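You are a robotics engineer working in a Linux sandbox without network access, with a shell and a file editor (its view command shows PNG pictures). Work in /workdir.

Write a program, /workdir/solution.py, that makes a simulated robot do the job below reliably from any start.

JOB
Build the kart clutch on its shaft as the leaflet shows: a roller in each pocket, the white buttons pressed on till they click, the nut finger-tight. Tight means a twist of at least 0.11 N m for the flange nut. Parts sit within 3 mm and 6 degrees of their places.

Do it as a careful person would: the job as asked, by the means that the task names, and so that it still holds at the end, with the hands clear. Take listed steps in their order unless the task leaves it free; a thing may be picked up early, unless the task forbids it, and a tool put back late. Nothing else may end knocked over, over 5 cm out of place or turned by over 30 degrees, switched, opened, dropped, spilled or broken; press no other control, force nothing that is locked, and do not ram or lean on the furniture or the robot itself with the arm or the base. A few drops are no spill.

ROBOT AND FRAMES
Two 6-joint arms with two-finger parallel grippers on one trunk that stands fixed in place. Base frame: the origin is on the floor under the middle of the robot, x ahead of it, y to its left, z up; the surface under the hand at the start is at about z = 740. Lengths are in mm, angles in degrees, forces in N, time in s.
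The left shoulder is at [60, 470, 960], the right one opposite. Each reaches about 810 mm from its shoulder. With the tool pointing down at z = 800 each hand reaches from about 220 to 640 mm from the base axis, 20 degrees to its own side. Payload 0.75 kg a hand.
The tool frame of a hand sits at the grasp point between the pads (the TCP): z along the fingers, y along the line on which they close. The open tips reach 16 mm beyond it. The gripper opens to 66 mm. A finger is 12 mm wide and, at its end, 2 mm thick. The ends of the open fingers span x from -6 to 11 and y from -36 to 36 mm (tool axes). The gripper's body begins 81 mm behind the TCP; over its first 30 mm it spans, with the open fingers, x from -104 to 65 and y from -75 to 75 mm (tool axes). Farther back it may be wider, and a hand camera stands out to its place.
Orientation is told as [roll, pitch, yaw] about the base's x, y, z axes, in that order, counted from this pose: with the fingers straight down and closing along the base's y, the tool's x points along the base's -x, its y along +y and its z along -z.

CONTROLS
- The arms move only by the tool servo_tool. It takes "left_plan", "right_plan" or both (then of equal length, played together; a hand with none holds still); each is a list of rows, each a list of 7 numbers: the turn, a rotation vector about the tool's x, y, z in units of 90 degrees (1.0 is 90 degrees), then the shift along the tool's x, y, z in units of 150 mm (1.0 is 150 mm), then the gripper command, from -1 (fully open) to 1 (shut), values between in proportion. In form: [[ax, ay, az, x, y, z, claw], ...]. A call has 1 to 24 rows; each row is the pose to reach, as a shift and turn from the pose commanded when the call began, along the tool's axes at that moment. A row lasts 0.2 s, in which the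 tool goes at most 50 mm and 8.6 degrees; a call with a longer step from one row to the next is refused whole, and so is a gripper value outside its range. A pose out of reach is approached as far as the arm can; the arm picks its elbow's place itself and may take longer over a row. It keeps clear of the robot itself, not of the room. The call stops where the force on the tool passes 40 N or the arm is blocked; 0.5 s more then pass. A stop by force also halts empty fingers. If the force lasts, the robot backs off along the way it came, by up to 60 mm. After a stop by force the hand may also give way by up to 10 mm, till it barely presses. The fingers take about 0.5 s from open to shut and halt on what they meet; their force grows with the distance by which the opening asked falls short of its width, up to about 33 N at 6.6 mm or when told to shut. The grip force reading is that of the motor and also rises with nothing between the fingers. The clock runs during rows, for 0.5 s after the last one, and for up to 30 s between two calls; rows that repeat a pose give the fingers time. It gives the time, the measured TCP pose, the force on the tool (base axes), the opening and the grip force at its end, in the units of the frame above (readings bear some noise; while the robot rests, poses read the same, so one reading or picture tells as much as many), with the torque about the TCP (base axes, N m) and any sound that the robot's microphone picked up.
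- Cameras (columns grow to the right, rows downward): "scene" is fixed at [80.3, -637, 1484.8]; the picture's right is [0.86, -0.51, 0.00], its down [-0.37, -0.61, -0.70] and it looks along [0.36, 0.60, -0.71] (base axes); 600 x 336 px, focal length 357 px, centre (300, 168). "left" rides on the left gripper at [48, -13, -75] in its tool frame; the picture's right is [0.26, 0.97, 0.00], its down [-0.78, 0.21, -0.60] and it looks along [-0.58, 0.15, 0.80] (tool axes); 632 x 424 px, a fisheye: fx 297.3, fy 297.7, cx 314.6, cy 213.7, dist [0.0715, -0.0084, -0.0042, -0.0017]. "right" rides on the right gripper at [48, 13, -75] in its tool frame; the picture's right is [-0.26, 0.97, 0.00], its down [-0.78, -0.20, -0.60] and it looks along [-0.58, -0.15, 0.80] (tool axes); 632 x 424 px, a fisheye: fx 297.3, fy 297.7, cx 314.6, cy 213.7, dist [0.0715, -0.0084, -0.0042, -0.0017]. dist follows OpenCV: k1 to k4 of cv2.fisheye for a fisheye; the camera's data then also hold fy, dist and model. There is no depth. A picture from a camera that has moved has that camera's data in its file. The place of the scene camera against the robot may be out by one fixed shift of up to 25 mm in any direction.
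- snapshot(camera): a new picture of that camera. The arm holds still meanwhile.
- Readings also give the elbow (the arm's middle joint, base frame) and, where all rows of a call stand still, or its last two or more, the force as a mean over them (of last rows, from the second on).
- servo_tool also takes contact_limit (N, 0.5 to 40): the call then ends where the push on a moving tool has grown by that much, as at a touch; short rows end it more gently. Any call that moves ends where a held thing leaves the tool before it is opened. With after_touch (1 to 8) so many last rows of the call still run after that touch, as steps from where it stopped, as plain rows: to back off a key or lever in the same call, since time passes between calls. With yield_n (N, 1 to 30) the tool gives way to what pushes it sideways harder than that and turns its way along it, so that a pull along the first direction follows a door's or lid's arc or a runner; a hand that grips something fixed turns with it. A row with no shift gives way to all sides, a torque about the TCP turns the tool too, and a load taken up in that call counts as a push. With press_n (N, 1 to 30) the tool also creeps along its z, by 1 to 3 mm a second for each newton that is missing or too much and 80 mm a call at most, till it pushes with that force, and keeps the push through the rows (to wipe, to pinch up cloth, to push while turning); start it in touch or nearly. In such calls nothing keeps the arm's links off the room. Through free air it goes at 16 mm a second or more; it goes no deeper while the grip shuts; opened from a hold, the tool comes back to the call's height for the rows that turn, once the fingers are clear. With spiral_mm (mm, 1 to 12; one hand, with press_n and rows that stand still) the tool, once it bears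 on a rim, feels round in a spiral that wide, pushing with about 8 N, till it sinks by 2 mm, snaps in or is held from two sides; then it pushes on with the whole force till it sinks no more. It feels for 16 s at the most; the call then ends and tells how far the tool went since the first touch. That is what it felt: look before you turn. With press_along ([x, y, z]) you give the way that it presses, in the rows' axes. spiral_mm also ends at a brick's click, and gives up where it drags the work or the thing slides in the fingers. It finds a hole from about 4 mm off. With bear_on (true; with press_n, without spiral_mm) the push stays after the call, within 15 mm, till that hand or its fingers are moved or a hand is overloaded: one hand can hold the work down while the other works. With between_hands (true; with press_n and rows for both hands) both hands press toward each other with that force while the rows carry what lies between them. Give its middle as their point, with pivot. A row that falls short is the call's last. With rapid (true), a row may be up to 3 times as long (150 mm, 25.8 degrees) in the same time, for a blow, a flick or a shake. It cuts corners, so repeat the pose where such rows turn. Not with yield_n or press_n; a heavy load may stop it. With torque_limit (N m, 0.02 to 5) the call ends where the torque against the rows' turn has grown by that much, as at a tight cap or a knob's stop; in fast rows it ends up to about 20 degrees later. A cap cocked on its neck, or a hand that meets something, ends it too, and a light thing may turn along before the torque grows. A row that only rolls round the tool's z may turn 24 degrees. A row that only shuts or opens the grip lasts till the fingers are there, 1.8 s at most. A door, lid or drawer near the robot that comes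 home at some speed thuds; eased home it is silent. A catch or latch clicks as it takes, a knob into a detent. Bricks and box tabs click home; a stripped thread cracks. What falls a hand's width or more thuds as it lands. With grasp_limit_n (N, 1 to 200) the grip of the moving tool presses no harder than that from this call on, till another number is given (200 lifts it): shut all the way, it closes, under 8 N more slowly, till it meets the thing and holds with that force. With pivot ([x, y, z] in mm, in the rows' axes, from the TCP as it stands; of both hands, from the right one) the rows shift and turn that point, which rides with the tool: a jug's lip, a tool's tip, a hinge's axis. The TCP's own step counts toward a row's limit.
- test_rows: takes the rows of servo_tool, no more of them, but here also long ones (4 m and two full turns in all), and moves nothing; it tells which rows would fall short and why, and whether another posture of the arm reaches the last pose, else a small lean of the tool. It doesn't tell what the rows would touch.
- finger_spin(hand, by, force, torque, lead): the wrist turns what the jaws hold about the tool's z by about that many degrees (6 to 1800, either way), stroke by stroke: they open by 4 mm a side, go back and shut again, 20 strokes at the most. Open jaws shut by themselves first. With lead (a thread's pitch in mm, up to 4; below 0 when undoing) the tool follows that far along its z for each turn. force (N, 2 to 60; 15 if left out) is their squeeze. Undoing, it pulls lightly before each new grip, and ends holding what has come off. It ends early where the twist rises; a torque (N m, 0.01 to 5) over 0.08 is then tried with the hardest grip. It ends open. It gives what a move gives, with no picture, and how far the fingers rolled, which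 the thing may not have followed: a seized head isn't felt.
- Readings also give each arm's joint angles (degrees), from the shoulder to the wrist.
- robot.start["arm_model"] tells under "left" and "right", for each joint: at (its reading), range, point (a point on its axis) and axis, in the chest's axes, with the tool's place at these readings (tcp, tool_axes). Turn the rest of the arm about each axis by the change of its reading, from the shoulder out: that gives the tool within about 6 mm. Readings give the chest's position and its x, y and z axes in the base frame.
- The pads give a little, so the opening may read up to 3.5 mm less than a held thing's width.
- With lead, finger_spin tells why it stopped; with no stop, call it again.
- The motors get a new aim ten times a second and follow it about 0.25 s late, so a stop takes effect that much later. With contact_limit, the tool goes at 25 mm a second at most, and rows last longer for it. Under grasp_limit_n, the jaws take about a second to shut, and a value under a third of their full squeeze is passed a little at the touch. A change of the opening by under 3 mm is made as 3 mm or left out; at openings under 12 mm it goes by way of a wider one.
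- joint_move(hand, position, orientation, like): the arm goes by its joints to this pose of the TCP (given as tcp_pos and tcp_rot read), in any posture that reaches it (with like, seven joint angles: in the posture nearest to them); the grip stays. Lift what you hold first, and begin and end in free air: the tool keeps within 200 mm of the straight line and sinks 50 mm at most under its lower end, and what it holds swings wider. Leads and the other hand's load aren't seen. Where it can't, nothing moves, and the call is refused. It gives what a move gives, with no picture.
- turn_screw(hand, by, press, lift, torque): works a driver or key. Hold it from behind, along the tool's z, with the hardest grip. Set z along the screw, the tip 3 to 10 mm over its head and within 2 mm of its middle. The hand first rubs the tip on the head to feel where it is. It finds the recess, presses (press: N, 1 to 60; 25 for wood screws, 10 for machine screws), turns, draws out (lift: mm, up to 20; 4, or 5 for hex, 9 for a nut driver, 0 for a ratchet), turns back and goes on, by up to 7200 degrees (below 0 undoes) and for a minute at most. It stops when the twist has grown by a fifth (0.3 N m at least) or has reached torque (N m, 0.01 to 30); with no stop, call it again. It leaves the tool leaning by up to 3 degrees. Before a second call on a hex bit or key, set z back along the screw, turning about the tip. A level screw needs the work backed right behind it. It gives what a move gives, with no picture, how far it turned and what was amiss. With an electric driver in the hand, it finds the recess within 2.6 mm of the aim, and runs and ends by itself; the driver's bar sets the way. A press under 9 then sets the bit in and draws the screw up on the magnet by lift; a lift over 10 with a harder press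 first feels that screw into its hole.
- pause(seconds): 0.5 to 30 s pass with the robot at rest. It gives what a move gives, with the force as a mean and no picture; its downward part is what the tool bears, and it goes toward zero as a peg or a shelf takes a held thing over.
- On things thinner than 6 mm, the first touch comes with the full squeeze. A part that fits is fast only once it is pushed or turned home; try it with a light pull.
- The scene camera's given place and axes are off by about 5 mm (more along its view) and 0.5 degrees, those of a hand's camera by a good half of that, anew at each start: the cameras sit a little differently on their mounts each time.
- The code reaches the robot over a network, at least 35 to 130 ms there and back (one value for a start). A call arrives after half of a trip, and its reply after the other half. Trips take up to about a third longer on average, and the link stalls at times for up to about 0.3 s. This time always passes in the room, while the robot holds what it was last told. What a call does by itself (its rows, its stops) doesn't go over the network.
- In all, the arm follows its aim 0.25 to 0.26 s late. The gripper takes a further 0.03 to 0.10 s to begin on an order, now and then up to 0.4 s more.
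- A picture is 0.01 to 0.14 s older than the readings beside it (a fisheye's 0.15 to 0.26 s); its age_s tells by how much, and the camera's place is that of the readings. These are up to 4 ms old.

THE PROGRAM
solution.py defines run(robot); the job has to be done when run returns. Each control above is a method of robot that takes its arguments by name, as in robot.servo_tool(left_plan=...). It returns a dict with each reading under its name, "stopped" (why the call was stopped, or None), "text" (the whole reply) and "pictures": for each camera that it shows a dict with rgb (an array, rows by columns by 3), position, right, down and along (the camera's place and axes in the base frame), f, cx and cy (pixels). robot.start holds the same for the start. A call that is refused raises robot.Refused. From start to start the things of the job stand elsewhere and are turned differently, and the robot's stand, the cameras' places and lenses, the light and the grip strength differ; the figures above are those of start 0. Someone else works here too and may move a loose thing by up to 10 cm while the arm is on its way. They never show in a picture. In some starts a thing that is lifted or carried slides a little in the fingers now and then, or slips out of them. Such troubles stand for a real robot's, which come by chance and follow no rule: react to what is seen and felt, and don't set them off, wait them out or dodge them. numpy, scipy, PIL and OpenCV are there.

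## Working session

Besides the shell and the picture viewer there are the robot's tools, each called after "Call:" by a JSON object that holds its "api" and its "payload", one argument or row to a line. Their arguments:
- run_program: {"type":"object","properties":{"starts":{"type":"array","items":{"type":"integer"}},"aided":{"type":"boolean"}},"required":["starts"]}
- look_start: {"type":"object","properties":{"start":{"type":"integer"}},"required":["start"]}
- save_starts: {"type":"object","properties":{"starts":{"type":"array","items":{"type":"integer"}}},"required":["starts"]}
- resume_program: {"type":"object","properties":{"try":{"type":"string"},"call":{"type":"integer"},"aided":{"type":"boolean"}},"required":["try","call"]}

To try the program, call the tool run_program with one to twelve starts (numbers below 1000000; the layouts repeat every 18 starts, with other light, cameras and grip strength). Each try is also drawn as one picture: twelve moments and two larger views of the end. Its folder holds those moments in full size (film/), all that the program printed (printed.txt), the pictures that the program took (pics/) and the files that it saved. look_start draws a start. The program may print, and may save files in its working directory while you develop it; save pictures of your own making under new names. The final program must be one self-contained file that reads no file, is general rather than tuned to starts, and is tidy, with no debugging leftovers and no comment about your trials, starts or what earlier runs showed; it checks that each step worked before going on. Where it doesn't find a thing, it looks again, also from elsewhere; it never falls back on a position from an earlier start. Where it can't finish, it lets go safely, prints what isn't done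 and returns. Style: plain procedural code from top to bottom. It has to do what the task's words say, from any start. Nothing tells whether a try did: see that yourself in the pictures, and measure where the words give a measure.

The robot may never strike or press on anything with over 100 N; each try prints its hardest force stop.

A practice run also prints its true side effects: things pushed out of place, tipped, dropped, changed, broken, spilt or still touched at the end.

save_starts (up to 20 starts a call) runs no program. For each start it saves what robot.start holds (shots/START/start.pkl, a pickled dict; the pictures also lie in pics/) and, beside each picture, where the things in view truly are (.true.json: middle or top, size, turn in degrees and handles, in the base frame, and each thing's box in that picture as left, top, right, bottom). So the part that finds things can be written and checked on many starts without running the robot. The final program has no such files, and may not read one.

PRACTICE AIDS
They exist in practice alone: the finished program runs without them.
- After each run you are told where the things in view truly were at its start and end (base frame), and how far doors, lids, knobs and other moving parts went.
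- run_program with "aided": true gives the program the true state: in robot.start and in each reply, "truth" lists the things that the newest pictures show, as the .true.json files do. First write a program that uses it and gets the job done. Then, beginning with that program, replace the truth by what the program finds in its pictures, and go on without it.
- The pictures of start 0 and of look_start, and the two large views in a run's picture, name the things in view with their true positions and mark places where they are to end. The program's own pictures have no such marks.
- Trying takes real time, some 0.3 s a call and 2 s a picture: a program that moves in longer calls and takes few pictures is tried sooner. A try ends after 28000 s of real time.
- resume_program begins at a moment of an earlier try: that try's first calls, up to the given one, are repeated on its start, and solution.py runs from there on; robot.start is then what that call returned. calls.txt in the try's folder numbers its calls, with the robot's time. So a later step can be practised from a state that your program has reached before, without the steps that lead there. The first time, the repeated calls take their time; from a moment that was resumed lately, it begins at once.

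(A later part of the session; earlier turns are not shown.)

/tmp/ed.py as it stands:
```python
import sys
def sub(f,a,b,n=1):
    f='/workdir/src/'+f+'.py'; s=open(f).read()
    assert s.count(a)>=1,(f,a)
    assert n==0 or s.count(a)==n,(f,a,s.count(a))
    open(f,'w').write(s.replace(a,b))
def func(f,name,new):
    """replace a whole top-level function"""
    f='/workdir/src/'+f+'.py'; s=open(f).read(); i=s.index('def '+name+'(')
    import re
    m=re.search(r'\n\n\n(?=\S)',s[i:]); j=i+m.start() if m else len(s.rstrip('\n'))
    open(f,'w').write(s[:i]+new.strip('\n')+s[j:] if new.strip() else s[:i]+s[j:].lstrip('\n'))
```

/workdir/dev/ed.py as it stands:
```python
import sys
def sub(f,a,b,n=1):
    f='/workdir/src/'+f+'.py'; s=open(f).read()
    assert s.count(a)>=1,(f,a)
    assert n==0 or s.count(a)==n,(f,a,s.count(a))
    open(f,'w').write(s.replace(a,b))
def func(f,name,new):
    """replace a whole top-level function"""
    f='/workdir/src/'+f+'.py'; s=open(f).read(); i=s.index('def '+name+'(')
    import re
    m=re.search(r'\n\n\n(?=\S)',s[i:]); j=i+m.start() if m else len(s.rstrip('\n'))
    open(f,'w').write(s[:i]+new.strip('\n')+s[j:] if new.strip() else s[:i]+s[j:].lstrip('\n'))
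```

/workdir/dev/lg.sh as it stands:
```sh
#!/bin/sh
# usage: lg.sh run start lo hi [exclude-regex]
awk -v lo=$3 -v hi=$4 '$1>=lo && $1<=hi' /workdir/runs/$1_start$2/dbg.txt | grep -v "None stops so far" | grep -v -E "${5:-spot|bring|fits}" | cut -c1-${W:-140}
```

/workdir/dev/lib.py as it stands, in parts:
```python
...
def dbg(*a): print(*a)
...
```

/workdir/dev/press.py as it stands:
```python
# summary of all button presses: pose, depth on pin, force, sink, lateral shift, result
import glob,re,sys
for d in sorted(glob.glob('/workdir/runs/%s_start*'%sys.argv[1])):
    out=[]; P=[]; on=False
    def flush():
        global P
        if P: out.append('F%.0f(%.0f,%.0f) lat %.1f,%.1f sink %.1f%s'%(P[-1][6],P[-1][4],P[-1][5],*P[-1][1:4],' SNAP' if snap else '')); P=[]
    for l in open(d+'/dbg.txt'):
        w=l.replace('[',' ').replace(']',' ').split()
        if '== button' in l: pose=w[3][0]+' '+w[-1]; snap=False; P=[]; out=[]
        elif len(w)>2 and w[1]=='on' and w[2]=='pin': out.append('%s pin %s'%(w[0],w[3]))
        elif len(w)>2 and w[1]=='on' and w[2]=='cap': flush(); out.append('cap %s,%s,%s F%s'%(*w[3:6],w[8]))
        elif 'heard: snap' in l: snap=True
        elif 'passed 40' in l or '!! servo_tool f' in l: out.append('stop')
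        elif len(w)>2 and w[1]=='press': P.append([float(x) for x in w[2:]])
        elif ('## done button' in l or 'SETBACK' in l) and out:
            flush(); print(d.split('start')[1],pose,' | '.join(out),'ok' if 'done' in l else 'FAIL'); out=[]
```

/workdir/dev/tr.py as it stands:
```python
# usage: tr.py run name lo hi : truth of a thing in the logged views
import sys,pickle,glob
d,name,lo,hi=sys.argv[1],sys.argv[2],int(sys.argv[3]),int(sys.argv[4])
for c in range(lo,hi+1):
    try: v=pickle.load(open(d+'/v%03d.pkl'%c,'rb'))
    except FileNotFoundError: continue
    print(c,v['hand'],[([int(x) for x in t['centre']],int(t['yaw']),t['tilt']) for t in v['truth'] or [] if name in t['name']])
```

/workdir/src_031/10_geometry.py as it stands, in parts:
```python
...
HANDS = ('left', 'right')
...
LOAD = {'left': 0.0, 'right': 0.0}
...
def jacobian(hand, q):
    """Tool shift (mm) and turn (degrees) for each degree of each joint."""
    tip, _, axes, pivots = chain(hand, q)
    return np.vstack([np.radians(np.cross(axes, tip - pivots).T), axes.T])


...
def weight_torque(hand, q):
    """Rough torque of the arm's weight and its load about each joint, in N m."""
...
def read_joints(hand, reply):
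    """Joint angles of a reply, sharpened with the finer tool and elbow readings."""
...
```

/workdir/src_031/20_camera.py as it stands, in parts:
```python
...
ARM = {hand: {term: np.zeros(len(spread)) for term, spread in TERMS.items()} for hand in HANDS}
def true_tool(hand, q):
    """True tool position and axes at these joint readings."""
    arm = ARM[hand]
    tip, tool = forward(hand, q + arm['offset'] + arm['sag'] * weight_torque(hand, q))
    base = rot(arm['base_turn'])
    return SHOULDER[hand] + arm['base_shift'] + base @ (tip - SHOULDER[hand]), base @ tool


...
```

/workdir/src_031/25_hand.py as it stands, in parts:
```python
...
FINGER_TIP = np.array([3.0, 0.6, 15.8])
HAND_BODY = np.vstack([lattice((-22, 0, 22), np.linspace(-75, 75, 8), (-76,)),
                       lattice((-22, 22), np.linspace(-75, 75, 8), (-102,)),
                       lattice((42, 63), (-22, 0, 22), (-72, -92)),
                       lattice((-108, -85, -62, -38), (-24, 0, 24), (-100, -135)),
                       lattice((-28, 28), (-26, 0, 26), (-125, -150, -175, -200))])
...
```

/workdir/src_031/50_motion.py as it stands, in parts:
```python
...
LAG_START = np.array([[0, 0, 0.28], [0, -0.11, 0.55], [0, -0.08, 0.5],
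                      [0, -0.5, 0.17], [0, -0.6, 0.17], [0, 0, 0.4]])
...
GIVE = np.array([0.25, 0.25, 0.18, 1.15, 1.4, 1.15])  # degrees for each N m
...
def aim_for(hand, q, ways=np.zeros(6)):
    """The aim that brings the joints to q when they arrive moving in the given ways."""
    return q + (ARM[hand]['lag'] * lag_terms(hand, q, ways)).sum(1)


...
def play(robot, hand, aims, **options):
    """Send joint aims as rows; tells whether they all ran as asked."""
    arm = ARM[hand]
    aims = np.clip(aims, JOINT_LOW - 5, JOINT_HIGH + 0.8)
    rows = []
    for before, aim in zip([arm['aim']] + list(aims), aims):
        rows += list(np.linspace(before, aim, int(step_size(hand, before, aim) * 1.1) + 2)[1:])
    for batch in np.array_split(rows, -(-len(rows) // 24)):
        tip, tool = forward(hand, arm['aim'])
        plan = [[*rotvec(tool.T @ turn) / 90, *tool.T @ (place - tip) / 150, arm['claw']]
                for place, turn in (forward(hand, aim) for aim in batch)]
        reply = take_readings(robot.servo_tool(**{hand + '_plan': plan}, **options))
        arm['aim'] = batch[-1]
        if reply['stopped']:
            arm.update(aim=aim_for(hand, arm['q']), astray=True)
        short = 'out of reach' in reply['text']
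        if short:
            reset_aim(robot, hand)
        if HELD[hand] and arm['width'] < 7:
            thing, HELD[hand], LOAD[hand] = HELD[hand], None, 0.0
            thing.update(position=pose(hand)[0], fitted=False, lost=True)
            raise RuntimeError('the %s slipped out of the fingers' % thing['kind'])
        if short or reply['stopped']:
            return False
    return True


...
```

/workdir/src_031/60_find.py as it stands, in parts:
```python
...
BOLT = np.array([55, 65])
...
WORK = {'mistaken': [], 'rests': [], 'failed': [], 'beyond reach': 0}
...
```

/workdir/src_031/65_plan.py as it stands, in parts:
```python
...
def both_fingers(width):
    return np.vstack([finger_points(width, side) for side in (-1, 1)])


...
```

```bash
cd /workdir && cat > dev/hid.py <<'E'
# hidden aim offset: (my aim - q) minus what the torque readings explain, averaged over spans of calls
exec(open('/workdir/dev/lib.py').read())
np.set_printoptions(precision=2,suppress=True,linewidth=200)
d,h=sys.argv[1:3]; L=pickle.load(open('runs/%s/log.pkl'%d,'rb')); ARM.update(pickle.load(open('runs/%s/arm.pkl'%d,'rb')))
R=[]
for i,(n,k,kw,r,aim,load) in enumerate(L[:-1]):
    if h+'_plan' not in kw or r['stopped'] or load[h] or len(kw[h+'_plan'])<8: continue
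    LOAD.update(load); q=read_joints(h,r); J=jacobian(h,q)
    tau=np.degrees(J[:3]).T@np.array(r[h+'_contact_force'])/1000+J[3:].T@np.array(r[h+'_ft_torque'])
    R.append(np.r_[n,L[i+1][4][h]-q+GIVE*tau-LAG_START[:,1]*weight_torque(h,q)])
R=np.array(R); print('stops',[(n,'L' if 'left_plan' in kw else 'R') for n,k,kw,r,_,_ in L if r['stopped']],'resets',[n for n,k,kw,r,_,_ in L if k=='joint_move' and kw['hand']==h])
for c in np.array_split(R,max(1,len(R)//14)): print(int(c[0,0]),int(c[-1,0]),np.median(c[:,1:],0),c[:,1:].std(0))
E
python3 dev/hid.py 031_start67 left; python3 dev/hid.py 031_start24 right
```

```text
stops [(252, 'R'), (695, 'R')] resets [1]
3 62 [-0.09  0.65 -0.26 -0.04  1.02 -0.18] [0.24 0.7  0.37 0.24 1.36 0.4 ]
65 107 [-0.01  0.49  0.05  0.04 -0.02 -0.1 ] [0.12 0.58 0.2  0.33 0.97 0.37]
108 178 [ 0.03  0.35  0.04 -0.06 -0.16  0.02] [0.2  0.56 0.19 0.19 0.52 0.34]
179 226 [ 0.17  0.42 -0.08  0.    0.17 -0.07] [0.25 0.43 0.36 0.31 0.8  0.39]
229 265 [ 0.02 -0.43 -0.05 -0.02 -0.2   0.17] [0.32 0.63 0.34 0.22 1.12 0.32]
278 303 [ 0.12 -0.1   0.67  0.22  0.3  -0.2 ] [0.2  0.59 0.38 0.28 0.97 0.38]
304 356 [ 0.12  0.01  0.41 -0.   -0.28  0.4 ] [0.29 0.54 0.5  0.43 1.03 0.63]
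376 401 [ 0.03  0.11  0.41  0.15  0.27 -0.22] [0.22 0.45 0.23 0.25 0.69 0.4 ]
404 446 [ 0.03  0.07  0.64  0.14 -0.07  0.29] [0.33 0.52 0.44 0.22 0.89 0.47]
449 634 [ 0.21  0.23 -0.22  0.01  0.05  0.45] [0.28 0.44 0.36 0.23 0.89 0.3 ]
635 659 [0.22 0.09 0.06 0.07 0.21 0.26] [0.22 0.38 0.28 0.37 0.72 0.5 ]
660 703 [ 0.18  0.03 -0.14  0.21  0.07  0.29] [0.28 0.58 0.26 0.26 1.13 0.39]
704 751 [ 0.01 -1.78  1.92  0.39 -2.04  0.19] [0.38 0.71 0.77 0.2  1.39 0.22]
754 776 [-0.08 -1.82  1.94  0.17 -1.83  0.4 ] [0.24 0.75 0.35 0.24 1.53 0.32]
779 799 [-0.03 -2.03  2.15  0.47 -2.71 -0.06] [0.24 0.69 0.39 0.2  1.42 0.31]
800 820 [-0.08 -1.56  2.11  0.44 -1.55 -0.23] [0.22 0.82 0.34 0.2  1.49 0.38]
821 841 [-0.08 -1.32  2.05  0.27 -0.88  0.51] [0.25 0.8  0.47 0.23 1.52 0.32]
842 894 [ 0.13 -1.06  1.75  0.17 -0.55  0.52] [0.34 0.55 0.66 0.3  0.95 0.28]
stops [(162, 'L'), (738, 'L'), (739, 'L'), (740, 'L')] resets [2]
4 206 [ 0.15  0.51 -0.16  0.01  0.07  0.21] [0.28 0.68 0.21 0.26 1.3  0.29]
209 229 [-0.06  0.41 -0.25 -0.12 -0.23  0.33] [0.14 0.59 0.24 0.26 0.64 0.28]
236 264 [-0.06  0.96 -0.33 -0.32  0.39  0.17] [0.18 0.61 0.35 0.28 0.85 0.41]
267 295 [-0.09  0.63 -0.06 -0.27 -0.08  0.14] [0.25 0.63 0.29 0.22 1.   0.3 ]
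296 324 [ 0.11  0.86 -0.25 -0.26  0.25  0.25] [0.2  0.71 0.37 0.14 0.98 0.26]
325 373 [-0.    0.52 -0.03 -0.19  0.    0.27] [0.21 0.62 0.23 0.23 0.83 0.35]
374 420 [ 0.06  0.54 -0.02 -0.05  0.37  0.18] [0.26 0.55 0.3  0.36 0.85 0.38]
421 452 [-0.22  0.8  -0.38 -0.11  0.86  0.04] [0.21 0.6  0.34 0.27 0.95 0.4 ]
455 486 [-0.08  0.51 -0.23  0.14 -0.04 -0.2 ] [0.25 0.66 0.34 0.39 1.03 0.35]
487 592 [-0.1   0.36 -0.01 -0.19  0.29  0.23] [0.28 0.55 0.24 0.31 0.96 0.3 ]
593 608 [-0.09  0.26 -0.21 -0.3  -0.17  0.27] [0.12 0.43 0.24 0.18 1.07 0.34]
609 749 [-0.08  0.31 -0.31 -0.23  0.28  0.32] [0.22 0.59 0.16 0.22 0.71 0.31]
```

```bash
cd /workdir && python3 - <<'E'
exec(open('/workdir/dev/ed.py').read())
sub('50_motion','''        if reply['stopped']:
            arm.update(aim=aim_for(hand, arm['q']), astray=True)
''','''        for halted in HANDS if reply['stopped'] else ():
            ARM[halted].update(aim=aim_for(halted, ARM[halted]['q']), astray=True)
''')
E
awk '/== sliding/{f=1} /## done sliding/{f=0} f' runs/031_start137/dbg.txt | grep -v -E "fits|sink|spot" | cut -c1-150 | head -30; python3 dev/tr.py runs/031_start137 "sliding" 150 260 | cut -c1-100; sed -n 131,144p runs/030_start101/dbg.txt | cut -c1-150; python3 dev/press.py 031; grep -E "snug|== button" runs/031_start137/dbg.txt | head -8
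```

```text
177 == sliding sheave left 2.10 fit 48/45 -45/45
181 sight sliding sheave [-1. -1.  0.] 0.22 0.00 0.57 0.89
182 bring 0 [0.8 0.2 0.1]
183 down [ 0.7 -0.2  0. ] [-2.7  1.1  1.6]
184 gripped 0.00
185 SETBACK the grip on the sliding sheave missed
189 == sliding sheave left 2.10 fit -71/45 -45/45
193 sight failed sliding sheave [-6.8  2.8  0. ] 0.16 0.29
193 SETBACK the sliding sheave is not where it was
207 == sliding sheave left 2.10 fit 62/45 -45/45
211 sight sliding sheave [-1.3 -0.9  0. ] 0.51 0.00 0.62 0.86
212 bring 0 [ 0.8 -0.3  1.8]
213 down [ 0.6 -0.2 -0.3] [-2.   1.1  1.4]
214 gripped 33.20
216 in hand [ 0.2 -0.1  0. ] 0.53
220 regrip 0 [ 0.2 -0.2 -0. ] [ 0.2 -0.2 -0. ] -0.02 [43. 48. 48.]
221 bring 1 [-0.  -0.3 -1.1]
235 on shaft sliding sheave [-0.1 -0.2 -1.3] 0.48 [67. 48. 43. 37. 39. 35. 31. 32. 32.]
152 left [([603, 336, 756], -26, 0)]
158 left [([603, 336, 756], -26, 0)]
162 left [([603, 336, 756], -26, 0)]
177 left [([603, 336, 756], -26, 0)]
181 left [([603, 336, 756], -26, 0)]
193 left [([533, 366, 756], -27, 0)]
201 left [([533, 366, 756], -27, 0)]
204 left [([533, 366, 756], -27, 0)]
207 left [([533, 366, 756], -27, 0)]
211 left [([533, 366, 756], -27, 0)]
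216 left [([533, 367, 756], -27, 0)]
220 left [([547, -60, 893], -135, 0)]
235 left [([546, -61, 822], -135, 0)]
241 right [([546, -61, 822], -135, 0)]
246 right [([546, -61, 822], -135, 0)]
250 right [([546, -61, 822], -135, 0)]
206 == sliding sheave left 2.09 fit -71/45 -45/45
210   fits [50. 47.]
210 sight sliding sheave [0.9 2.2 0. ] 0.09 0.00 0.50 1.00
211 bring 0 [-0.4  0.   1. ]
213 down [-0.  -0.3 -0.9] [ 1.  -0.1 -2.4]
214 gripped 0.00
215 SETBACK the grip on the sliding sheave missed
219 == sliding sheave left 2.09 fit 33/45 -45/45
223   fits [21. 21.]
223 sight failed sliding sheave [ 8.  -2.7  0. ] 0.21 0.44
223 SETBACK the sliding sheave is not where it was
237    spot sliding sheave [661.3 329.9 740. ] 0.00 0.99 0.55
237 == sliding sheave left 2.09 fit -54/45 -45/45
242   fits [48. 44.]
137 r -180/-55 451 pin 0.29 | F26(-1,-1) lat 0.5,-2.1 sink 3.8 SNAP ok
137 r -110/-45 501 pin -0.08 | F14(-1,0) lat 1.9,0.8 sink 5.2 SNAP ok
137 l 110/-50 550 pin 0.77 | F19(-2,2) lat 1.1,-0.8 sink 3.4 SNAP ok
24 r -170/-55 433 pin 2.84 | F22(-1,-3) lat 0.6,-0.8 sink 2.6 SNAP ok
24 r -160/-50 475 pin 3.82 | F24(1,-2) lat 0.1,1.4 sink 3.2 SNAP ok
24 l -180/-45 530 pin 4.38 | F18(-0,0) lat 0.2,0.3 sink 3.5 SNAP ok
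28 r 160/-45 455 pin 0.53 | F22(3,3) lat 0.4,-1.2 sink 4.2 SNAP ok
28 r -180/-45 488 pin 0.62 | F15(1,0) lat 1.1,-0.7 sink 3.0 SNAP ok
28 r -100/-45 525 pin 1.85 | F13(0,0) lat 0.3,0.6 sink 3.4 SNAP ok
36 r -80/-45 384 pin 2.74 | F24(-0,1) lat -2.0,0.2 sink 3.6 SNAP ok
36 r -180/-50 466 pin 1.27 | F23(-1,-1) lat 0.4,-1.2 sink 4.3 SNAP ok
36 r -180/-45 514 pin -0.65 | F25(-0,-2) lat -0.4,0.1 sink 4.3 SNAP ok
41 r -80/-50 434 pin 0.26 | F24(-3,-2) lat -0.4,0.8 sink 3.9 SNAP ok
41 r -180/-55 470 pin 0.06 | F19(0,-2) lat 0.7,-0.3 sink 3.7 SNAP ok
41 r -100/-45 520 pin 0.49 | F19(-2,0) lat -0.7,0.3 sink 3.1 SNAP ok
45 r -180/-45 412 pin 1.34 | F21(1,-1) lat 1.0,0.7 sink 4.5 SNAP ok
45 l 110/-50 447 pin 0.52 | F25(-2,2) lat 1.5,-3.2 sink 4.6 SNAP ok
45 r -100/-45 503 pin 1.79 | F33(-3,-1) lat -1.2,2.2 sink 7.7 SNAP ok
56 l 90/-45 429 pin 2.85 | F28(-0,-0) lat 0.3,-3.1 sink 5.0 SNAP ok
56 r -100/-45 486 pin 2.07 | F37(-1,-0) lat -0.9,0.9 sink 7.3 FAIL
56 r -80/-45 537 pin -1.45 | F17(-2,-0) lat -2.7,1.5 sink 4.4 SNAP ok
56 r -180/-50 589 pin 1.89 | F22(-5,-5) lat 1.8,0.0 sink 3.0 SNAP ok
57 r -100/-45 449 pin 0.45 | F25(-2,0) lat 0.9,0.1 sink 2.5 SNAP ok
57 r -180/-55 484 pin 3.09 | F31(-2,-5) lat -0.1,-0.2 sink 4.4 SNAP ok
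57 r -180/-45 545 pin 0.90 | F27(-2,-2) lat -0.4,1.2 sink 2.1 SNAP ok
58 r -180/-55 385 pin 0.18 | F15(-1,-2) lat 0.1,-0.9 sink 3.3 SNAP ok
58 l 150/-45 437 pin 0.20 | F21(-0,1) lat 1.3,-0.5 sink 3.9 SNAP ok
58 r -100/-45 494 pin 0.20 | F20(-1,-1) lat -1.3,0.8 sink 3.5 SNAP ok
61 r -180/-55 415 pin 2.46 | F19(-1,-2) lat -0.2,-0.1 sink 3.3 SNAP ok
61 l -180/-45 468 pin -0.03 | F28(-0,3) lat 0.8,0.0 sink 6.5 SNAP ok
61 l 160/-45 561 pin 0.70 | F25(-1,3) lat 0.8,-0.7 sink 3.9 SNAP ok
67 r -90/-55 473 pin 0.81 | F14(-2,-2) lat -0.2,0.9 sink 3.2 SNAP ok
67 r -90/-55 511 pin 0.11 | F37(-2,-3) lat 0.8,2.7 sink 8.1 FAIL
67 r -150/-55 596 pin -3.03 | 613 pin 0.05 | F25(1,2) lat 2.2,2.4 sink 4.5 SNAP ok
67 l 50/-45 673 pin 0.95 | F18(-0,1) lat -1.0,0.5 sink 4.1 SNAP ok
84 r -90/-55 419 pin -0.23 | F27(-0,-2) lat -1.1,1.7 sink 4.9 SNAP ok
84 l -150/-55 488 pin -0.77 | 498 pin 3.48 | F27(-1,3) lat 0.1,-0.2 sink 10.9 SNAP ok
84 r -100/-45 554 pin -0.79 | F25(1,1) lat 2.1,1.3 sink 4.4 SNAP ok
92 snug right [ -2.3 -16.1  51.2  29.7] 1.60
92 snug right [ -3.7  19.7 -34.8  13.7] -9.28
92 == button right 7.61 shift 47/51 103/51
95 snug right [ -5.3 -16.4  51.1  28.7] 2.00
95 snug right [ -6.8  17.7 -35.   12.7] -9.07
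95 == button right 7.33 shift 48/51 103/51
98 snug right [ -7.3 -20.9  45.5  30.6] 0.01
98 snug right [ -7.4 -21.1 -34.9 -21.4] -32.99
```

```bash
cd /workdir && dev/lg.sh 031 28 600 640 "spot|fits|pocket" | cut -c1-170; for s in 36 58 41 45 61 137 57 84 24 56 28; do echo -n "$s: "; grep -E "halt|stroke" runs/031_start$s/dbg.txt | tail -3 | sed 's/  */ /g' | cut -d' ' -f2- | tr '\n' '|' | cut -c1-200; echo; done
```

```text
601 in hand [ 0.8 -0.1  0. ] 0.59
605 regrip 0 [-0. -0. -0.] [-0. -0. -0.] -2.79 [48. 51. 54.]
612 bring 6 [-0.8 -0.4 -0.6]
613   !! servo_tool stopped in row 5 (right hand): the force on the tool passed its limit at 40 N (the readings are from after the stop); th
613 sink 10.56 8.56 [ 0.3 -0.5 -4.2] [-2.  -1.4 -3. ]
614 sink 4.20 5.50 [-0.3 -0.9 -4.2] [-1.1 -0.5 10.1]
617 nut on [0.2 0.7 0.6] [ 3.7  3.2 -0.8]
618 stroke [-0.1  0.1  0.6] [-6.2 -5.3  1.3] [0.06, -0.08, 0.06] 18.10
623 bring 3 [-1.3 -0.6 -1. ]
625 stroke [-0.5  1.3 -0.5] [-4.1 -3.   2.6] [-0.11, -0.03, 0.05] 18.10
630 bring 3 [0.5 0.7 0.8]
632 stroke [-0.5  0.   1.2] [-2.3 -1.7  1.1] [0.03, -0.01, 0.1] 18.10
634 bring 0 [ 1.1 -0.4  1.1]
636 stroke [-0.2 -0.9  1.4] [-2.8 -2.1 -0.1] [0.01, -0.04, 0.14] 18.10
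638 bring 0 [ 0.3 -0.6 -0.7]
640 stroke [-0.4 -0.3 -0.4] [-0.6 -0.4  0.8] [-0.05, 0.03, 0.07] 18.10
36: halt 15.77 18.30 [0.1, -0.1, -0.13]|halt 16.45 18.30 [0.07, -0.14, -0.1]|stroke [ 0.7 0.3 -0.7] [-4.1 -3.1 0. ] [0.07, -0.14, -0.1] 18.30|

58: halt 19.15 18.30 [0.03, -0.06, -0.02]|halt 19.87 18.30 [0.02, -0.08, -0.03]|stroke [ 1.2 -1. -0.7] [-3.3 -2.2 0.2] [0.02, -0.08, -0.03] 18.30|

41: halt 25.75 18.40 [0.01, 0.09, 0.0]|halt 26.31 18.40 [-0.01, 0.1, 0.01]|stroke [ 1.6 -0.5 0.7] [0.4 0.2 1.5] [-0.01, 0.1, 0.01] 18.40|

45: halt 5.11 18.30 [0.1, -0.09, -0.06]|halt 6.02 18.30 [0.11, -0.05, -0.06]|stroke [ 0.3 -0.1 0.1] [-2.1 -1.6 0.2] [0.11, -0.05, -0.06] 18.30|

61: halt 18.38 18.40 [-0.09, 0.11, -0.11]|halt 19.34 18.00 [-0.11, 0.12, -0.05]|stroke [ 1.8 -1.1 0.1] [3.9 4.4 3. ] [-0.11, 0.12, -0.05] 18.00|

137: halt 14.96 18.30 [-0.03, 0.14, -0.07]|halt 15.35 18.30 [0.08, 0.03, -0.07]|stroke [-0.3 0.6 -0.3] [-2.7 -2.2 -0.1] [0.08, 0.03, -0.07] 18.30|

57: halt 15.48 18.20 [0.08, -0.08, -0.07]|halt 15.93 18.20 [-0.02, -0.07, -0.05]|stroke [ 0.7 0.5 -0.3] [-1.1 0.1 0.9] [-0.02, -0.07, -0.05] 18.20|

84: halt 15.12 18.40 [-0.12, -0.02, -0.07]|halt 16.24 18.40 [-0.07, -0.08, -0.1]|stroke [ 0.9 -0.2 -0.8] [-3.4 2.9 0.3] [-0.07, -0.08, -0.1] 18.40|

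24: halt 18.26 18.20 [0.05, 0.04, 0.07]|halt 18.60 18.50 [0.04, -0.03, 0.04]|stroke [ 0.2 0. -0.5] [0.6 0.2 1.2] [0.04, -0.03, 0.04] 18.50|

56: halt 5.18 18.20 [-0.07, 0.12, -0.07]|halt 5.72 18.20 [-0.11, 0.13, -0.04]|stroke [-0.4 1.1 1. ] [2.6 3.4 4.8] [-0.11, 0.13, -0.04] 18.20|

28: halt 17.41 18.30 [0.07, -0.13, 0.07]|halt 18.14 18.30 [-0.01, -0.11, 0.03]|stroke [ 0.8 -0.5 -0.7] [-4.1 -2.5 -0.1] [-0.01, -0.11, 0.03] 18.30|
```

```bash
cd /workdir && grep -B6 "fingers met" runs/031_start61/dbg.txt | grep -E "==|sight|down|SETB" | cut -c1-130; cat > /tmp/a.py <<'E'
exec(open('/workdir/dev/lib.py').read())
import re
for d in ('031_start61','030_start43','026_start25'):
    L={n:(kw,r) for n,k,kw,r,_,_ in pickle.load(open('runs/%s/log.pkl'%d,'rb'))}
    S=pickle.load(open('runs/%s/s60.pkl'%d,'rb')); ARM.update(S['ARM']); WORK.update(S['WORK'])
    for l in open('runs/%s/dbg.txt'%d):
        if 'fingers met' in l:
            n=int(l.split()[0]); kw,r=L[n]; h='left' if 'left_plan' in kw else 'right'; q=read_joints(h,r); tip,R=true_tool(h,q)
            P=both_fingers(r[h+'_width']); W=tip+P@R.T-WORK['axis']; Hd=tip+HAND_BODY@R.T-WORK['axis']
            dj=np.linalg.norm(np.maximum(np.abs(W-[0,0,8])-[64,74,8],0),axis=1); k=dj.argmin()
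            db=np.hypot(np.maximum(np.linalg.norm(np.abs(W[:,:2])-BOLT,axis=1)-8,0),np.maximum(W[:,2]-22,0)); j=db.argmin()
            ds=np.hypot(np.maximum(np.linalg.norm(W[:,:2],axis=1)-52,0),np.maximum(np.abs(W[:,2]-65)-25,0)); m=ds.argmin()
            dh=np.hypot(np.maximum(np.linalg.norm(Hd[:,:2],axis=1)-52,0),np.maximum(np.abs(Hd[:,2]-75)-35,0)); o=dh.argmin()
            print(d,n,'tip',tip+R@FINGER_TIP-WORK['axis'],'jig',dj[k].round(1),P[k],'bolt',db[j].round(1),P[j],'sheave',ds[m].round(1),P[m],'body',dh[o].round(1),HAND_BODY[o],Hd[o],r[h+'_contact_force'],r[h+'_ft_torque'])
E
python3 /tmp/a.py
```

```text
485 == button right 3.88 shift -16/19 150/19
489 sight button [-0.3 -0.2  0. ] 2.88 90.00 0.61 1.00
494 down [-0.  -0.8 -5.9] [-4.7 -4.1 11.4]
494 SETBACK the fingers met something over the button
502 == button right 3.96 shift 161/-25 -30/-25
507 sight button [0.6 0.3 0. ] 0.16 90.00 0.58 0.93
511 down [ 0.1 -0.2 -5.7] [-6.5 -6.  13.3]
511 SETBACK the fingers met something over the button
031_start61 494 tip [-75.26 -50.84   9.09] jig 0.9 [-3.56 18.31 11.8 ] bolt 12.5 [ -2.   -13.35  15.8 ] sheave 6.7 [-23.84  41.19 -40.2 ] body 11.1 [-22.  75. -76.] [-59.23  21.78 104.25] [-4.0, -4.0, 12.1] [0.0, -0.02, -0.04]
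031_start61 511 tip [-74.47 -51.21   9.34] jig 0.9 [  8.   -15.15  15.8 ] bolt 11.9 [ 8.   14.35 15.8 ] sheave 14.6 [ 24.8  -39.79 -40.2 ] body 12.3 [ 63. -22. -72.] [-52.37 -35.76 114.66] [-6.1, -4.7, 13.9] [0.07, -0.13, -0.06]
030_start43 400 tip [-72.69 -50.37  10.42] jig 0.0 [-2.  14.5 15.8] bolt 9.7 [ -2.  -13.3  15.8] sheave 5.1 [-23.84  41.14 -40.2 ] body 10.8 [-22.  75. -76.] [-58.56  22.69 105.55] [-5.6, -6.5, 13.9] [0.2, -0.04, 0.1]
026_start25 476 tip [-75.41 -52.73   9.38] jig 1.4 [-3.56 18.11 11.8 ] bolt 12.5 [ -2.   -13.15  15.8 ] sheave 8.4 [-23.84  40.99 -40.2 ] body 12.4 [-22.  75. -76.] [-61.2   20.01 104.74] [-9.1, -9.7, 16.1] [0.19, -0.05, 0.06]
026_start25 494 tip [-74.65 -53.     9.49] jig 0.8 [  8.  -15.5  15.8] bolt 12.6 [ 8.  14.7 15.8] sheave 15.2 [ 24.8  -40.14 -40.2 ] body 14.8 [ 63. -22. -72.] [-53.83 -37.93 115.13] [-5.1, -5.2, 10.4] [0.18, -0.09, 0.04]
```

```bash
cd /workdir && cat src/20_camera.py src/30_calibration.py src/40_edges.py src/55_survey.py
```

```text
# ---------------------------------------------------------------- true poses
# The readings come from the motors. The true pose is the read one corrected by
# joint offsets, sag under the arm's weight, and a shifted base and camera mount.

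TERMS = {'offset': [1.0, 1.5, 1.5, 2.0, 2.0, 3.0], 'sag': [0.0, 0.05, 0.1, 0.2, 0.2, 0.0],
         'base_shift': [3.0] * 3, 'base_turn': [0.4] * 3, 'mount_shift': [3.0] * 3, 'mount_turn': [0.3] * 3}
ARM = {hand: {term: np.zeros(len(spread)) for term, spread in TERMS.items()} for hand in HANDS}


def true_tool(hand, q):
    """True tool position and axes at these joint readings."""
    arm = ARM[hand]
    tip, tool = forward(hand, q + arm['offset'] + arm['sag'] * weight_torque(hand, q))
    base = rot(arm['base_turn'])
    return SHOULDER[hand] + arm['base_shift'] + base @ (tip - SHOULDER[hand]), base @ tool


def rough_joints(hand, positions, turns):
    """Joint readings for one or many true tool poses, leaving out the sag."""
    arm = ARM[hand]
    base = rot(arm['base_turn'])
    positions = SHOULDER[hand] + (positions - SHOULDER[hand] - arm['base_shift']) @ base
    return inverse(hand, positions, base.T @ turns) - arm['offset']


def joints_for(hand, position, turn):
    """Joint readings at which the tool truly has this pose."""
    q = rough_joints(hand, position, turn)
    return q - ARM[hand]['sag'] * weight_torque(hand, q)


def mount(hand):
    """The camera's place and axes in the tool frame."""
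    arm = ARM[hand]
    place, axes = arm['lens']['mount']
    return place + arm['mount_shift'], rot(arm['mount_turn']) @ axes


def locate(view):
    """Give a picture its true tool and camera pose."""
    tip, tool = true_tool(view['hand'], view['q'])
    place, axes = mount(view['hand'])
    view.update(tip=tip, tool=tool, eye=tip + tool @ place, axes=tool @ axes)
    return view


# ---------------------------------------------------------------- pictures

def learn_lens(hand, reply):
    picture = reply['pictures'][hand]
    tool = Rotation.from_euler('xyz', reply[hand + '_tcp_rot'], degrees=True).as_matrix() @ TOOL_DOWN
    axes = np.array([picture['right'], picture['down'], picture['along']]).T
    ARM[hand]['lens'] = {
        'focal': np.array([picture['f'], picture.get('fy', picture['f'])]),
        'centre': np.array([picture['cx'], picture['cy']]),
        'dist': np.array(picture['dist']) if 'dist' in picture else None,
        'mount': (tool.T @ (np.array(picture['position']) - reply[hand + '_tcp_pos']),
                  Rotation.from_matrix(tool.T @ axes).as_matrix())}


def to_pixels(hand, local):
    """Pixels of points given in the camera's axes."""
    lens = ARM[hand]['lens']
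    side = np.maximum(np.hypot(local[..., 0], local[..., 1]), 1e-9)
    angle = np.arctan2(side, local[..., 2])
    if lens['dist'] is None:
        radius = np.tan(np.minimum(angle, 1.5))
    else:
        angle = np.minimum(angle, 1.4)
        radius = angle * np.polyval(np.r_[lens['dist'][::-1], 1], angle ** 2)
    return lens['centre'] + lens['focal'] * local[..., :2] * (radius / side)[..., None]


def project(view, points):
    return to_pixels(view['hand'], (points - view['eye']) @ view['axes'])


def sample(image, pixels, interpolation=cv2.INTER_LINEAR):
    """Values of an image at an array of pixel positions; zero outside."""
    grid = np.ascontiguousarray(pixels.reshape(-1, pixels.shape[-2], 2), np.float32)
    values = cv2.remap(image, grid, None, interpolation)
    return values.reshape(pixels.shape[:-1] + image.shape[2:])


def blur(image, sigma):
    return cv2.GaussianBlur(image, (0, 0), sigma)


def disc(radius):
    return cv2.getStructuringElement(cv2.MORPH_ELLIPSE, (2 * int(radius) + 1,) * 2)


def level_grid(low, high, z, step=1.0):
    """Points of a level rectangle; rows run along x, columns along y."""
    x, y = np.meshgrid(np.arange(low[0], high[0], step), np.arange(low[1], high[1], step), indexing='ij')
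    return np.dstack([x, y, np.full_like(x, z)])


def top_view(view, grid, flattest=0.5):
    """The picture resampled on a level grid, and where that is of use."""
    pixels = project(view, grid)
    steepness = (view['eye'][2] - grid[..., 2]) / np.linalg.norm(grid - view['eye'], axis=-1)
    seen = (sample(view['clear'], pixels, cv2.INTER_NEAREST) > 0) & (steepness > flattest)
    return sample(view['rgb'], pixels).astype(np.float32), seen


# ---------------------------------------------------------------- self-calibration

BENCH_LOW, BENCH_HIGH, MAP_STEP = (150, -720), (790, 720), 2.0


def grain_marks(view):
    """Knots and specks of the bench top: places, rays in the camera's axes, descriptors."""
    low = np.maximum(view['eye'][:2] - 480, BENCH_LOW)
    grid = level_grid(low, np.minimum(view['eye'][:2] + 480, BENCH_HIGH), TABLE)
    top, seen = top_view(view, grid)
    logs = np.log(blur(top, 1.2) + 8)
    tint = logs - np.median(logs[seen], axis=0)
    light = tint.mean(2)
    wood = seen & (np.linalg.norm(tint - light[..., None], axis=2) < 0.17) & (light > -0.6)
    wood = cv2.morphologyEx(wood.astype(np.uint8), cv2.MORPH_CLOSE, disc(4)) & seen
    grey, weight = np.log(top.mean(2) + 8), wood.astype(np.float32)
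    detail = (grey - blur(grey * weight, 12) / (blur(weight, 12) + 1e-4)) * weight
    detail = np.clip(128 + 300 * blur(detail, 0.9), 0, 255).astype(np.uint8)
    sift = cv2.SIFT_create(nfeatures=1500, contrastThreshold=0.012, edgeThreshold=6)
    spots = {k.pt: cv2.KeyPoint(*k.pt, k.size, 0, k.response, k.octave)
             for k in sift.detect(detail, cv2.erode(wood, disc(6))) if k.size < 14}
    if len(spots) < 12:
        return None
    spots, descriptors = sift.compute(detail, list(spots.values()))
    places = np.array([grid[0, 0] + [k.pt[1] - 0.25, k.pt[0] - 0.25, 0] for k in spots])
    return places, unit((places - view['eye']) @ view['axes']), descriptors


def match_marks(a, b, radius, tolerance):
    """Rays of the marks that two pictures have in common."""
    apart = np.hypot(*(a[0][:, None, k] - b[0][None, :, k] for k in range(2)))
    unlike = (a[2] ** 2).sum(1)[:, None] + (b[2] ** 2).sum(1) - 2 * a[2] @ b[2].T + 1e8 * (apart > radius)
    nearest = unlike.argmin(1)
    best = np.partition(unlike, 1, axis=1)
    first = np.flatnonzero((best[:, 0] < 300 ** 2) & (best[:, 0] < 0.72 * best[:, 1])
                           & (unlike.argmin(0)[nearest] == np.arange(len(nearest))))
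    if len(first) < 12:
        return None
    warp, agreed = cv2.findHomography(a[0][first, :2], b[0][nearest[first], :2], cv2.RANSAC, tolerance)
    if warp is None or agreed.sum() < 12:
        return None
    first = first[agreed.ravel() > 0]
    return a[1][first], b[1][nearest[first]]


def adjust_terms(views, pairs):
    """Fit the correction terms so that matched rays meet on the bench; gives the misfit in mm."""
    slots = [(hand, term, k, spread) for hand in HANDS for term, spreads in TERMS.items()
             for k, spread in enumerate(spreads) if spread]
    spreads = np.array([slot[3] for slot in slots])
    owners = [np.concatenate([[pair[k]] * len(pair[2]) for pair in pairs]) for k in (0, 1)]
    rays = [np.concatenate([pair[k] for pair in pairs]) for k in (2, 3)]

    def misfit(values):
        for (hand, term, k, _), value in zip(slots, values):
            ARM[hand][term][k] = value
        eyes = np.array([locate(view)['eye'] for view in views])
        axes = np.array([view['axes'] for view in views])
        hits, ranges = [], 0
        for owner, ray in zip(owners, rays):
            way = np.einsum('nij,nj->ni', axes[owner], ray)
            length = (TABLE - eyes[owner, 2]) / way[:, 2]
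            hits.append(eyes[owner, :2] + way[:, :2] * length[:, None])
            ranges = ranges + length
        return ((hits[0] - hits[1]) * (700 / ranges)[:, None]).ravel()

    values = np.array([ARM[hand][term][k] for hand, term, k, _ in slots])
    for softness in (8, 3, 1.5, 0.7, 0.7):
        errors = misfit(values)
        slopes = np.array([misfit(values + 0.01 * step) - errors for step in np.eye(len(slots))]).T / 0.01
        weighted = slopes.T * (0.5 / (1 + (errors / softness) ** 2))
        values -= np.linalg.solve(weighted @ slopes + np.diag(spreads ** -2.0),
                                  weighted @ errors + values / spreads ** 2)
    return np.median(np.abs(misfit(values)))


def calibrate(views):
    """Find the arms' correction terms from the survey; tells whether that worked."""
    for radius, tolerance in ((90, 3.0), (7, 1.3)):
        marks = [grain_marks(locate(view)) for view in views]
        pairs = []
        for i, a in enumerate(marks):
            for j, b in enumerate(marks[:i]):
                common = match_marks(a, b, radius, tolerance) if a and b else None
                if common:
                    pairs.append((i, j) + common)
        if len(pairs) < len(views):
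            return False
        misfit = adjust_terms(views, pairs)
    tied = [views[k]['hand'] for k in {k for pair in pairs for k in pair[:2]}]
    print('calibration: %d marks, misfit %.2f mm' % (sum(len(pair[2]) for pair in pairs), misfit))
    return misfit < 0.7 and all(tied.count(hand) >= 6 for hand in HANDS)


# ---------------------------------------------------------------- shapes of the parts
# An outline is an array of short 3D strokes: [..., n, (point, direction), xyz].

def circle(radius, z, centre=(0, 0)):
    angles = np.linspace(0, 2 * np.pi, int(12 + 1.5 * radius), endpoint=False)
    out = np.c_[np.cos(angles), np.sin(angles), 0 * angles]
    return np.stack([radius * out + [centre[0], centre[1], z], np.cross(UP, out)], 1)


def segment(a, b):
    a, b = np.array(a, float), np.array(b, float)
    count = int(np.clip(np.linalg.norm(b - a) / 2, 2, 14))
    points = a + np.outer((np.arange(count) + 0.5) / count, b - a)
    return np.stack([points, np.tile(unit(b - a), (count, 1))], 1)


def repeated(strokes, angles):
    return np.vstack([np.vstack(strokes) @ rot_z(angle).T for angle in angles])


POST_RADIUS, POCKET_RADIUS = 41.6, 34.2
POSTS, POCKETS = (30, 150, 270), range(0, 360, 60)

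# A part's own z is its axis. Cones are (radius, z, radius, z) of an outer face; rims are
# (radius, z, side it is seen from); marks are further strokes on the upper side.
SHAPES = {
    'collar': {'cones': [(8.5, 31, 8.5, 60), (22, 16.5, 22, 28.5)], 'rims': [(21.5, 29.3, 1)]},
    'spacer': {'cones': [(15.9, 0.8, 15.9, 9.2)],
               'rims': [(15.8, 9.4, 1), (9.1, 9.7, 1), (15.8, 0.6, -1), (9.1, 0.3, -1)]},
    'fixed sheave': {'cones': [(52, 0, 52, 2), (12, 20, 12, 58)], 'rims': [(52, 2, 1), (11.7, 58, 1), (9, 58, 1)]},
    'idler': {'cones': [(16.9, 0.8, 16.9, 13.2)],
              'rims': [(16.8, 13.4, 1), (12.9, 13.6, 1), (16.8, 0.6, -1), (12.9, 0.4, -1)]},
    'sliding sheave': {
        'cones': [], 'rims': [(52, 21.5, 1), (49, 21.5, 1), (16.5, 32, 1), (12.9, 32, 1)],
        'marks': np.vstack([repeated([segment((24, y, 22), (47, y, 22)) for y in (-10.4, -8.65, 8.65, 10.4)], POCKETS),
                            repeated([circle(4.75, 23.5, (POST_RADIUS, 0)), circle(2.4, 33.5, (POST_RADIUS, 0))],
                                     POSTS)])},
    'roller': {'cones': [(8.8, -6, 8.8, 6)], 'rims': [(8.8, 6, 1), (8.8, -6, -1), (5.5, 6, 1), (5.5, -6, -1)]},
    'button': {'cones': [(6.5, -10.2, 6.5, -1.3), (6.5, -1.3, 6.5, 8), (6.5, 8, 4.5, 10.5)],
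               'rims': [(4.5, 10.5, 1), (6.2, -10.5, -1), (2.8, -9.5, -1)]},
    'ramp plate': {
        'cones': [], 'rims': [(49.7, 4, 1), (14.7, 16, 1), (9.3, 16, 1)],
        'marks': repeated([segment((34, -7.5, 4), (34, 7.5, 4)), segment((34, 7.5, 4), (49, 7.5, 4)),
                           segment((34, -7.5, 4), (49, -7.5, 4))], POSTS)},
    'washer': {'cones': [(15.9, 0.6, 15.9, 4.4)], 'rims': [(15.8, 4.5, 1), (6.6, 4.7, 1)]},
    'nut': {'cones': [(12.5, 0, 12.5, 2)], 'rims': [(12.5, 2, 1), (6, 14, 1), (12.5, 0, -1), (6, 0, -1)],
            'marks': repeated([segment((9, -5.2, 14), (9, 5.2, 14))], POCKETS)}}


def outline_of(kind, eye):
    """The strokes of a part that show from an eye given in the part's own axes."""
    shape, level = SHAPES[kind], unit(at_height(eye, 0))
    strokes = [circle(radius, z) for radius, z, side in shape['rims'] if (eye[2] - z) * side > 0]
    if 'marks' in shape and eye[2] > 20:
        strokes.append(shape['marks'])
    for low_radius, low, high_radius, high in shape['cones']:
        aside = np.degrees(np.arccos(min(low_radius / np.hypot(eye[0], eye[1]), 1)))
        for side in (-1, 1):
            out = rot_z(side * aside) @ level
            strokes.append(segment(low_radius * out + low * UP, high_radius * out + high * UP))
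        for radius, z, far in ((low_radius, low, eye[2] > low), (high_radius, high, eye[2] < high)):
            ring = circle(radius, z)
            if far:
                strokes.append(ring[ring[:, 0] @ level > radius * np.cos(np.radians(aside))])
    return np.vstack(strokes)


# ---------------------------------------------------------------- fitting outlines to pictures

def posed(outline, positions, turns):
    """An outline at several poses."""
    strokes = np.einsum('nij,skj->nski', turns, outline, optimize=True)
    strokes[:, :, 0] += positions[:, None]
    return strokes


def edge_field(view, points, sigma, tinted):
    """Colour gradient products of a picture round some points, and that patch's corner; `tinted` ignores shadows."""
    pixels, size = project(view, points).reshape(-1, 2), np.array(view['clear'].shape[::-1])
    low = np.clip(pixels.min(0) - 20, 0, size - 20).astype(int)
    high = np.clip(pixels.max(0) + 20, low + 20, size).astype(int)
    patch = np.s_[low[1]:high[1], low[0]:high[0]]
    image = blur(np.sqrt(view['rgb'][patch].astype(np.float32) + 4), sigma)
    if tinted:
        wood = unit(np.sqrt(wood_colour(view) + 4)).astype(np.float32)
        image = 1.6 * (image - 0.92 * (image @ wood)[..., None] * wood)
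    dx, dy = (cv2.Sobel(image, cv2.CV_32F, k, 1 - k, scale=sigma / 8) for k in (1, 0))
    return np.dstack([(a * b).sum(2) for a, b in ((dx, dx), (dx, dy), (dy, dy))] + [view['clear'][patch]]), low


def edge_support(view, outline, positions, turns, sigma, tinted):
    """For each pose, how clearly the picture has edges along an outline, and how many strokes are in view."""
    field, corner = edge_field(view, posed(outline[::7], positions[:200], turns[:200])[:, :, 0], sigma, tinted)
    sums = []
    for batch in np.array_split(np.arange(len(positions)), 1 + len(positions) * len(outline) // 40000):
        strokes = posed(outline, positions[batch], turns[batch])
        pixels = project(view, strokes[:, :, 0])
        along = unit(project(view, strokes[:, :, 0] + 0.2 * strokes[:, :, 1]) - pixels)
        xx, xy, yy, shown = np.moveaxis(sample(field, pixels - corner), -1, 0)
        across = xx * along[..., 1] ** 2 - 2 * xy * along[..., 0] * along[..., 1] + yy * along[..., 0] ** 2
        strength = np.maximum(across, 0) / np.sqrt(xx + yy + 1e-6) * (across / (xx + yy + 1e-6))
        sums.append(np.sum([shown * strength / (strength + 0.5), shown], -1))
    return np.hstack(sums)


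def fit_pose(views, kind, position, turn, shifts, twists=(), stiffness=0.0, tinted=False):
    """Search the pose at which a part's outline lies best on the pictures' edges.

    `shifts` and `twists` are the vectors (mm, degrees) by which it may be off; `tinted` asks for its hue too.
    Gives the position, the turn and the mean support of the strokes in view.
    """
    moves = np.array([np.r_[v, 0, 0, 0] for v in shifts] + [np.r_[0, 0, 0, v] for v in twists]).reshape(-1, 6)
    outlines = [outline_of(kind, (view['eye'] - position) @ turn) for view in views]

    def poses(amounts):
        steps = amounts @ moves
        return position + steps[:, :3], Rotation.from_rotvec(steps[:, 3:], degrees=True).as_matrix() @ turn

    def support(amounts, sigma):
        positions, turns = poses(amounts)
        sums = sum(edge_support(view, outline, positions, turns, sigma, tinted)
                   for view, outline in zip(views, outlines))
        hue = np.max([likeness(view, kind, positions, turns) for view in views], axis=0) if tinted else 1
        return hue * sums[0] / np.maximum(sums[1], max(20, 0.9 * sums[1].mean()))

    chance = np.random.default_rng(0)
    amounts = chance.uniform(-1, 1, (600 * len(moves), len(moves)))
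    for sigma in (2.4, 2.4, 1.5, 1.5, 0.9, 0.9, 0.9, 0.9):
        scores = support(amounts, sigma) - stiffness * (amounts ** 2).sum(1)
        best = amounts[np.argsort(-scores)[:4 + 3 * len(moves)]]
        scatter = chance.normal(size=(40 * len(moves), len(best))) @ (best - best[0]) * (1.3 / np.sqrt(len(best)))
        scatter += chance.normal(size=scatter.shape) * 0.008 * sigma
        amounts = np.vstack([best, np.clip(best[0] + scatter, -1, 1)])
    positions, turns = poses(best[:1])
    return positions[0], turns[0], support(best[:1], 0.9)[0]


# ---------------------------------------------------------------- looking round

SURVEY = np.array([[27, 41, 46, 21, 86, -109], [2, 23, 72, -21, 84, -89], [8, 28, 70, -17, 118, -12],
                   [0, 32, 60, 14, 118, 21], [18, 32, 62, 18, 117, 2], [35, 38, 47, 17, 77, 90],
                   [45, 32, 66, -10, 62, 40], [11, -7, 112, 17, 89, 7]], float)
PARKED = np.array([0.0, -10, 100, 0, 90, 0])


def sided(hand, q):
    """The right arm's joint vector mirrored for the left."""
    return q * MIRROR if hand == 'left' else q


PARK = {hand: sided(hand, PARKED) for hand in HANDS}


def look(robot, hand):
    rest(robot, hand)
    picture = robot.snapshot(camera=hand)['pictures'][hand]
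    view = locate({'hand': hand, 'q': ARM[hand]['q'], 'width': ARM[hand]['width'], 'rgb': picture['rgb']})
    view['clear'] = clear_of_fingers(view)
    return view


def survey(robot, swing=0):
    """Pictures of the whole bench from both hands, the arms swung by this angle."""
    views = []
    for hand in HANDS:
        ARM[hand]['claw'] = -1.0
        follow(robot, hand, [PARK[hand]])
    for hand in HANDS:
        for q in SURVEY + [swing, 0, 0, 0, 0, 0]:
            follow(robot, hand, [sided(hand, q)])
            views.append(look(robot, hand))
        follow(robot, hand, [PARK[hand]])
    return views


def masked(view, points):
    """The picture without what these points enclose."""
    hidden = np.zeros_like(view['clear'])
    cv2.fillConvexPoly(hidden, cv2.convexHull(project(view, points).round().astype(np.int32)), 1)
    return dict({key: view[key] for key in ('hand', 'rgb', 'eye', 'axes')},
                clear=view['clear'] * (1 - cv2.dilate(hidden, disc(3))))
```

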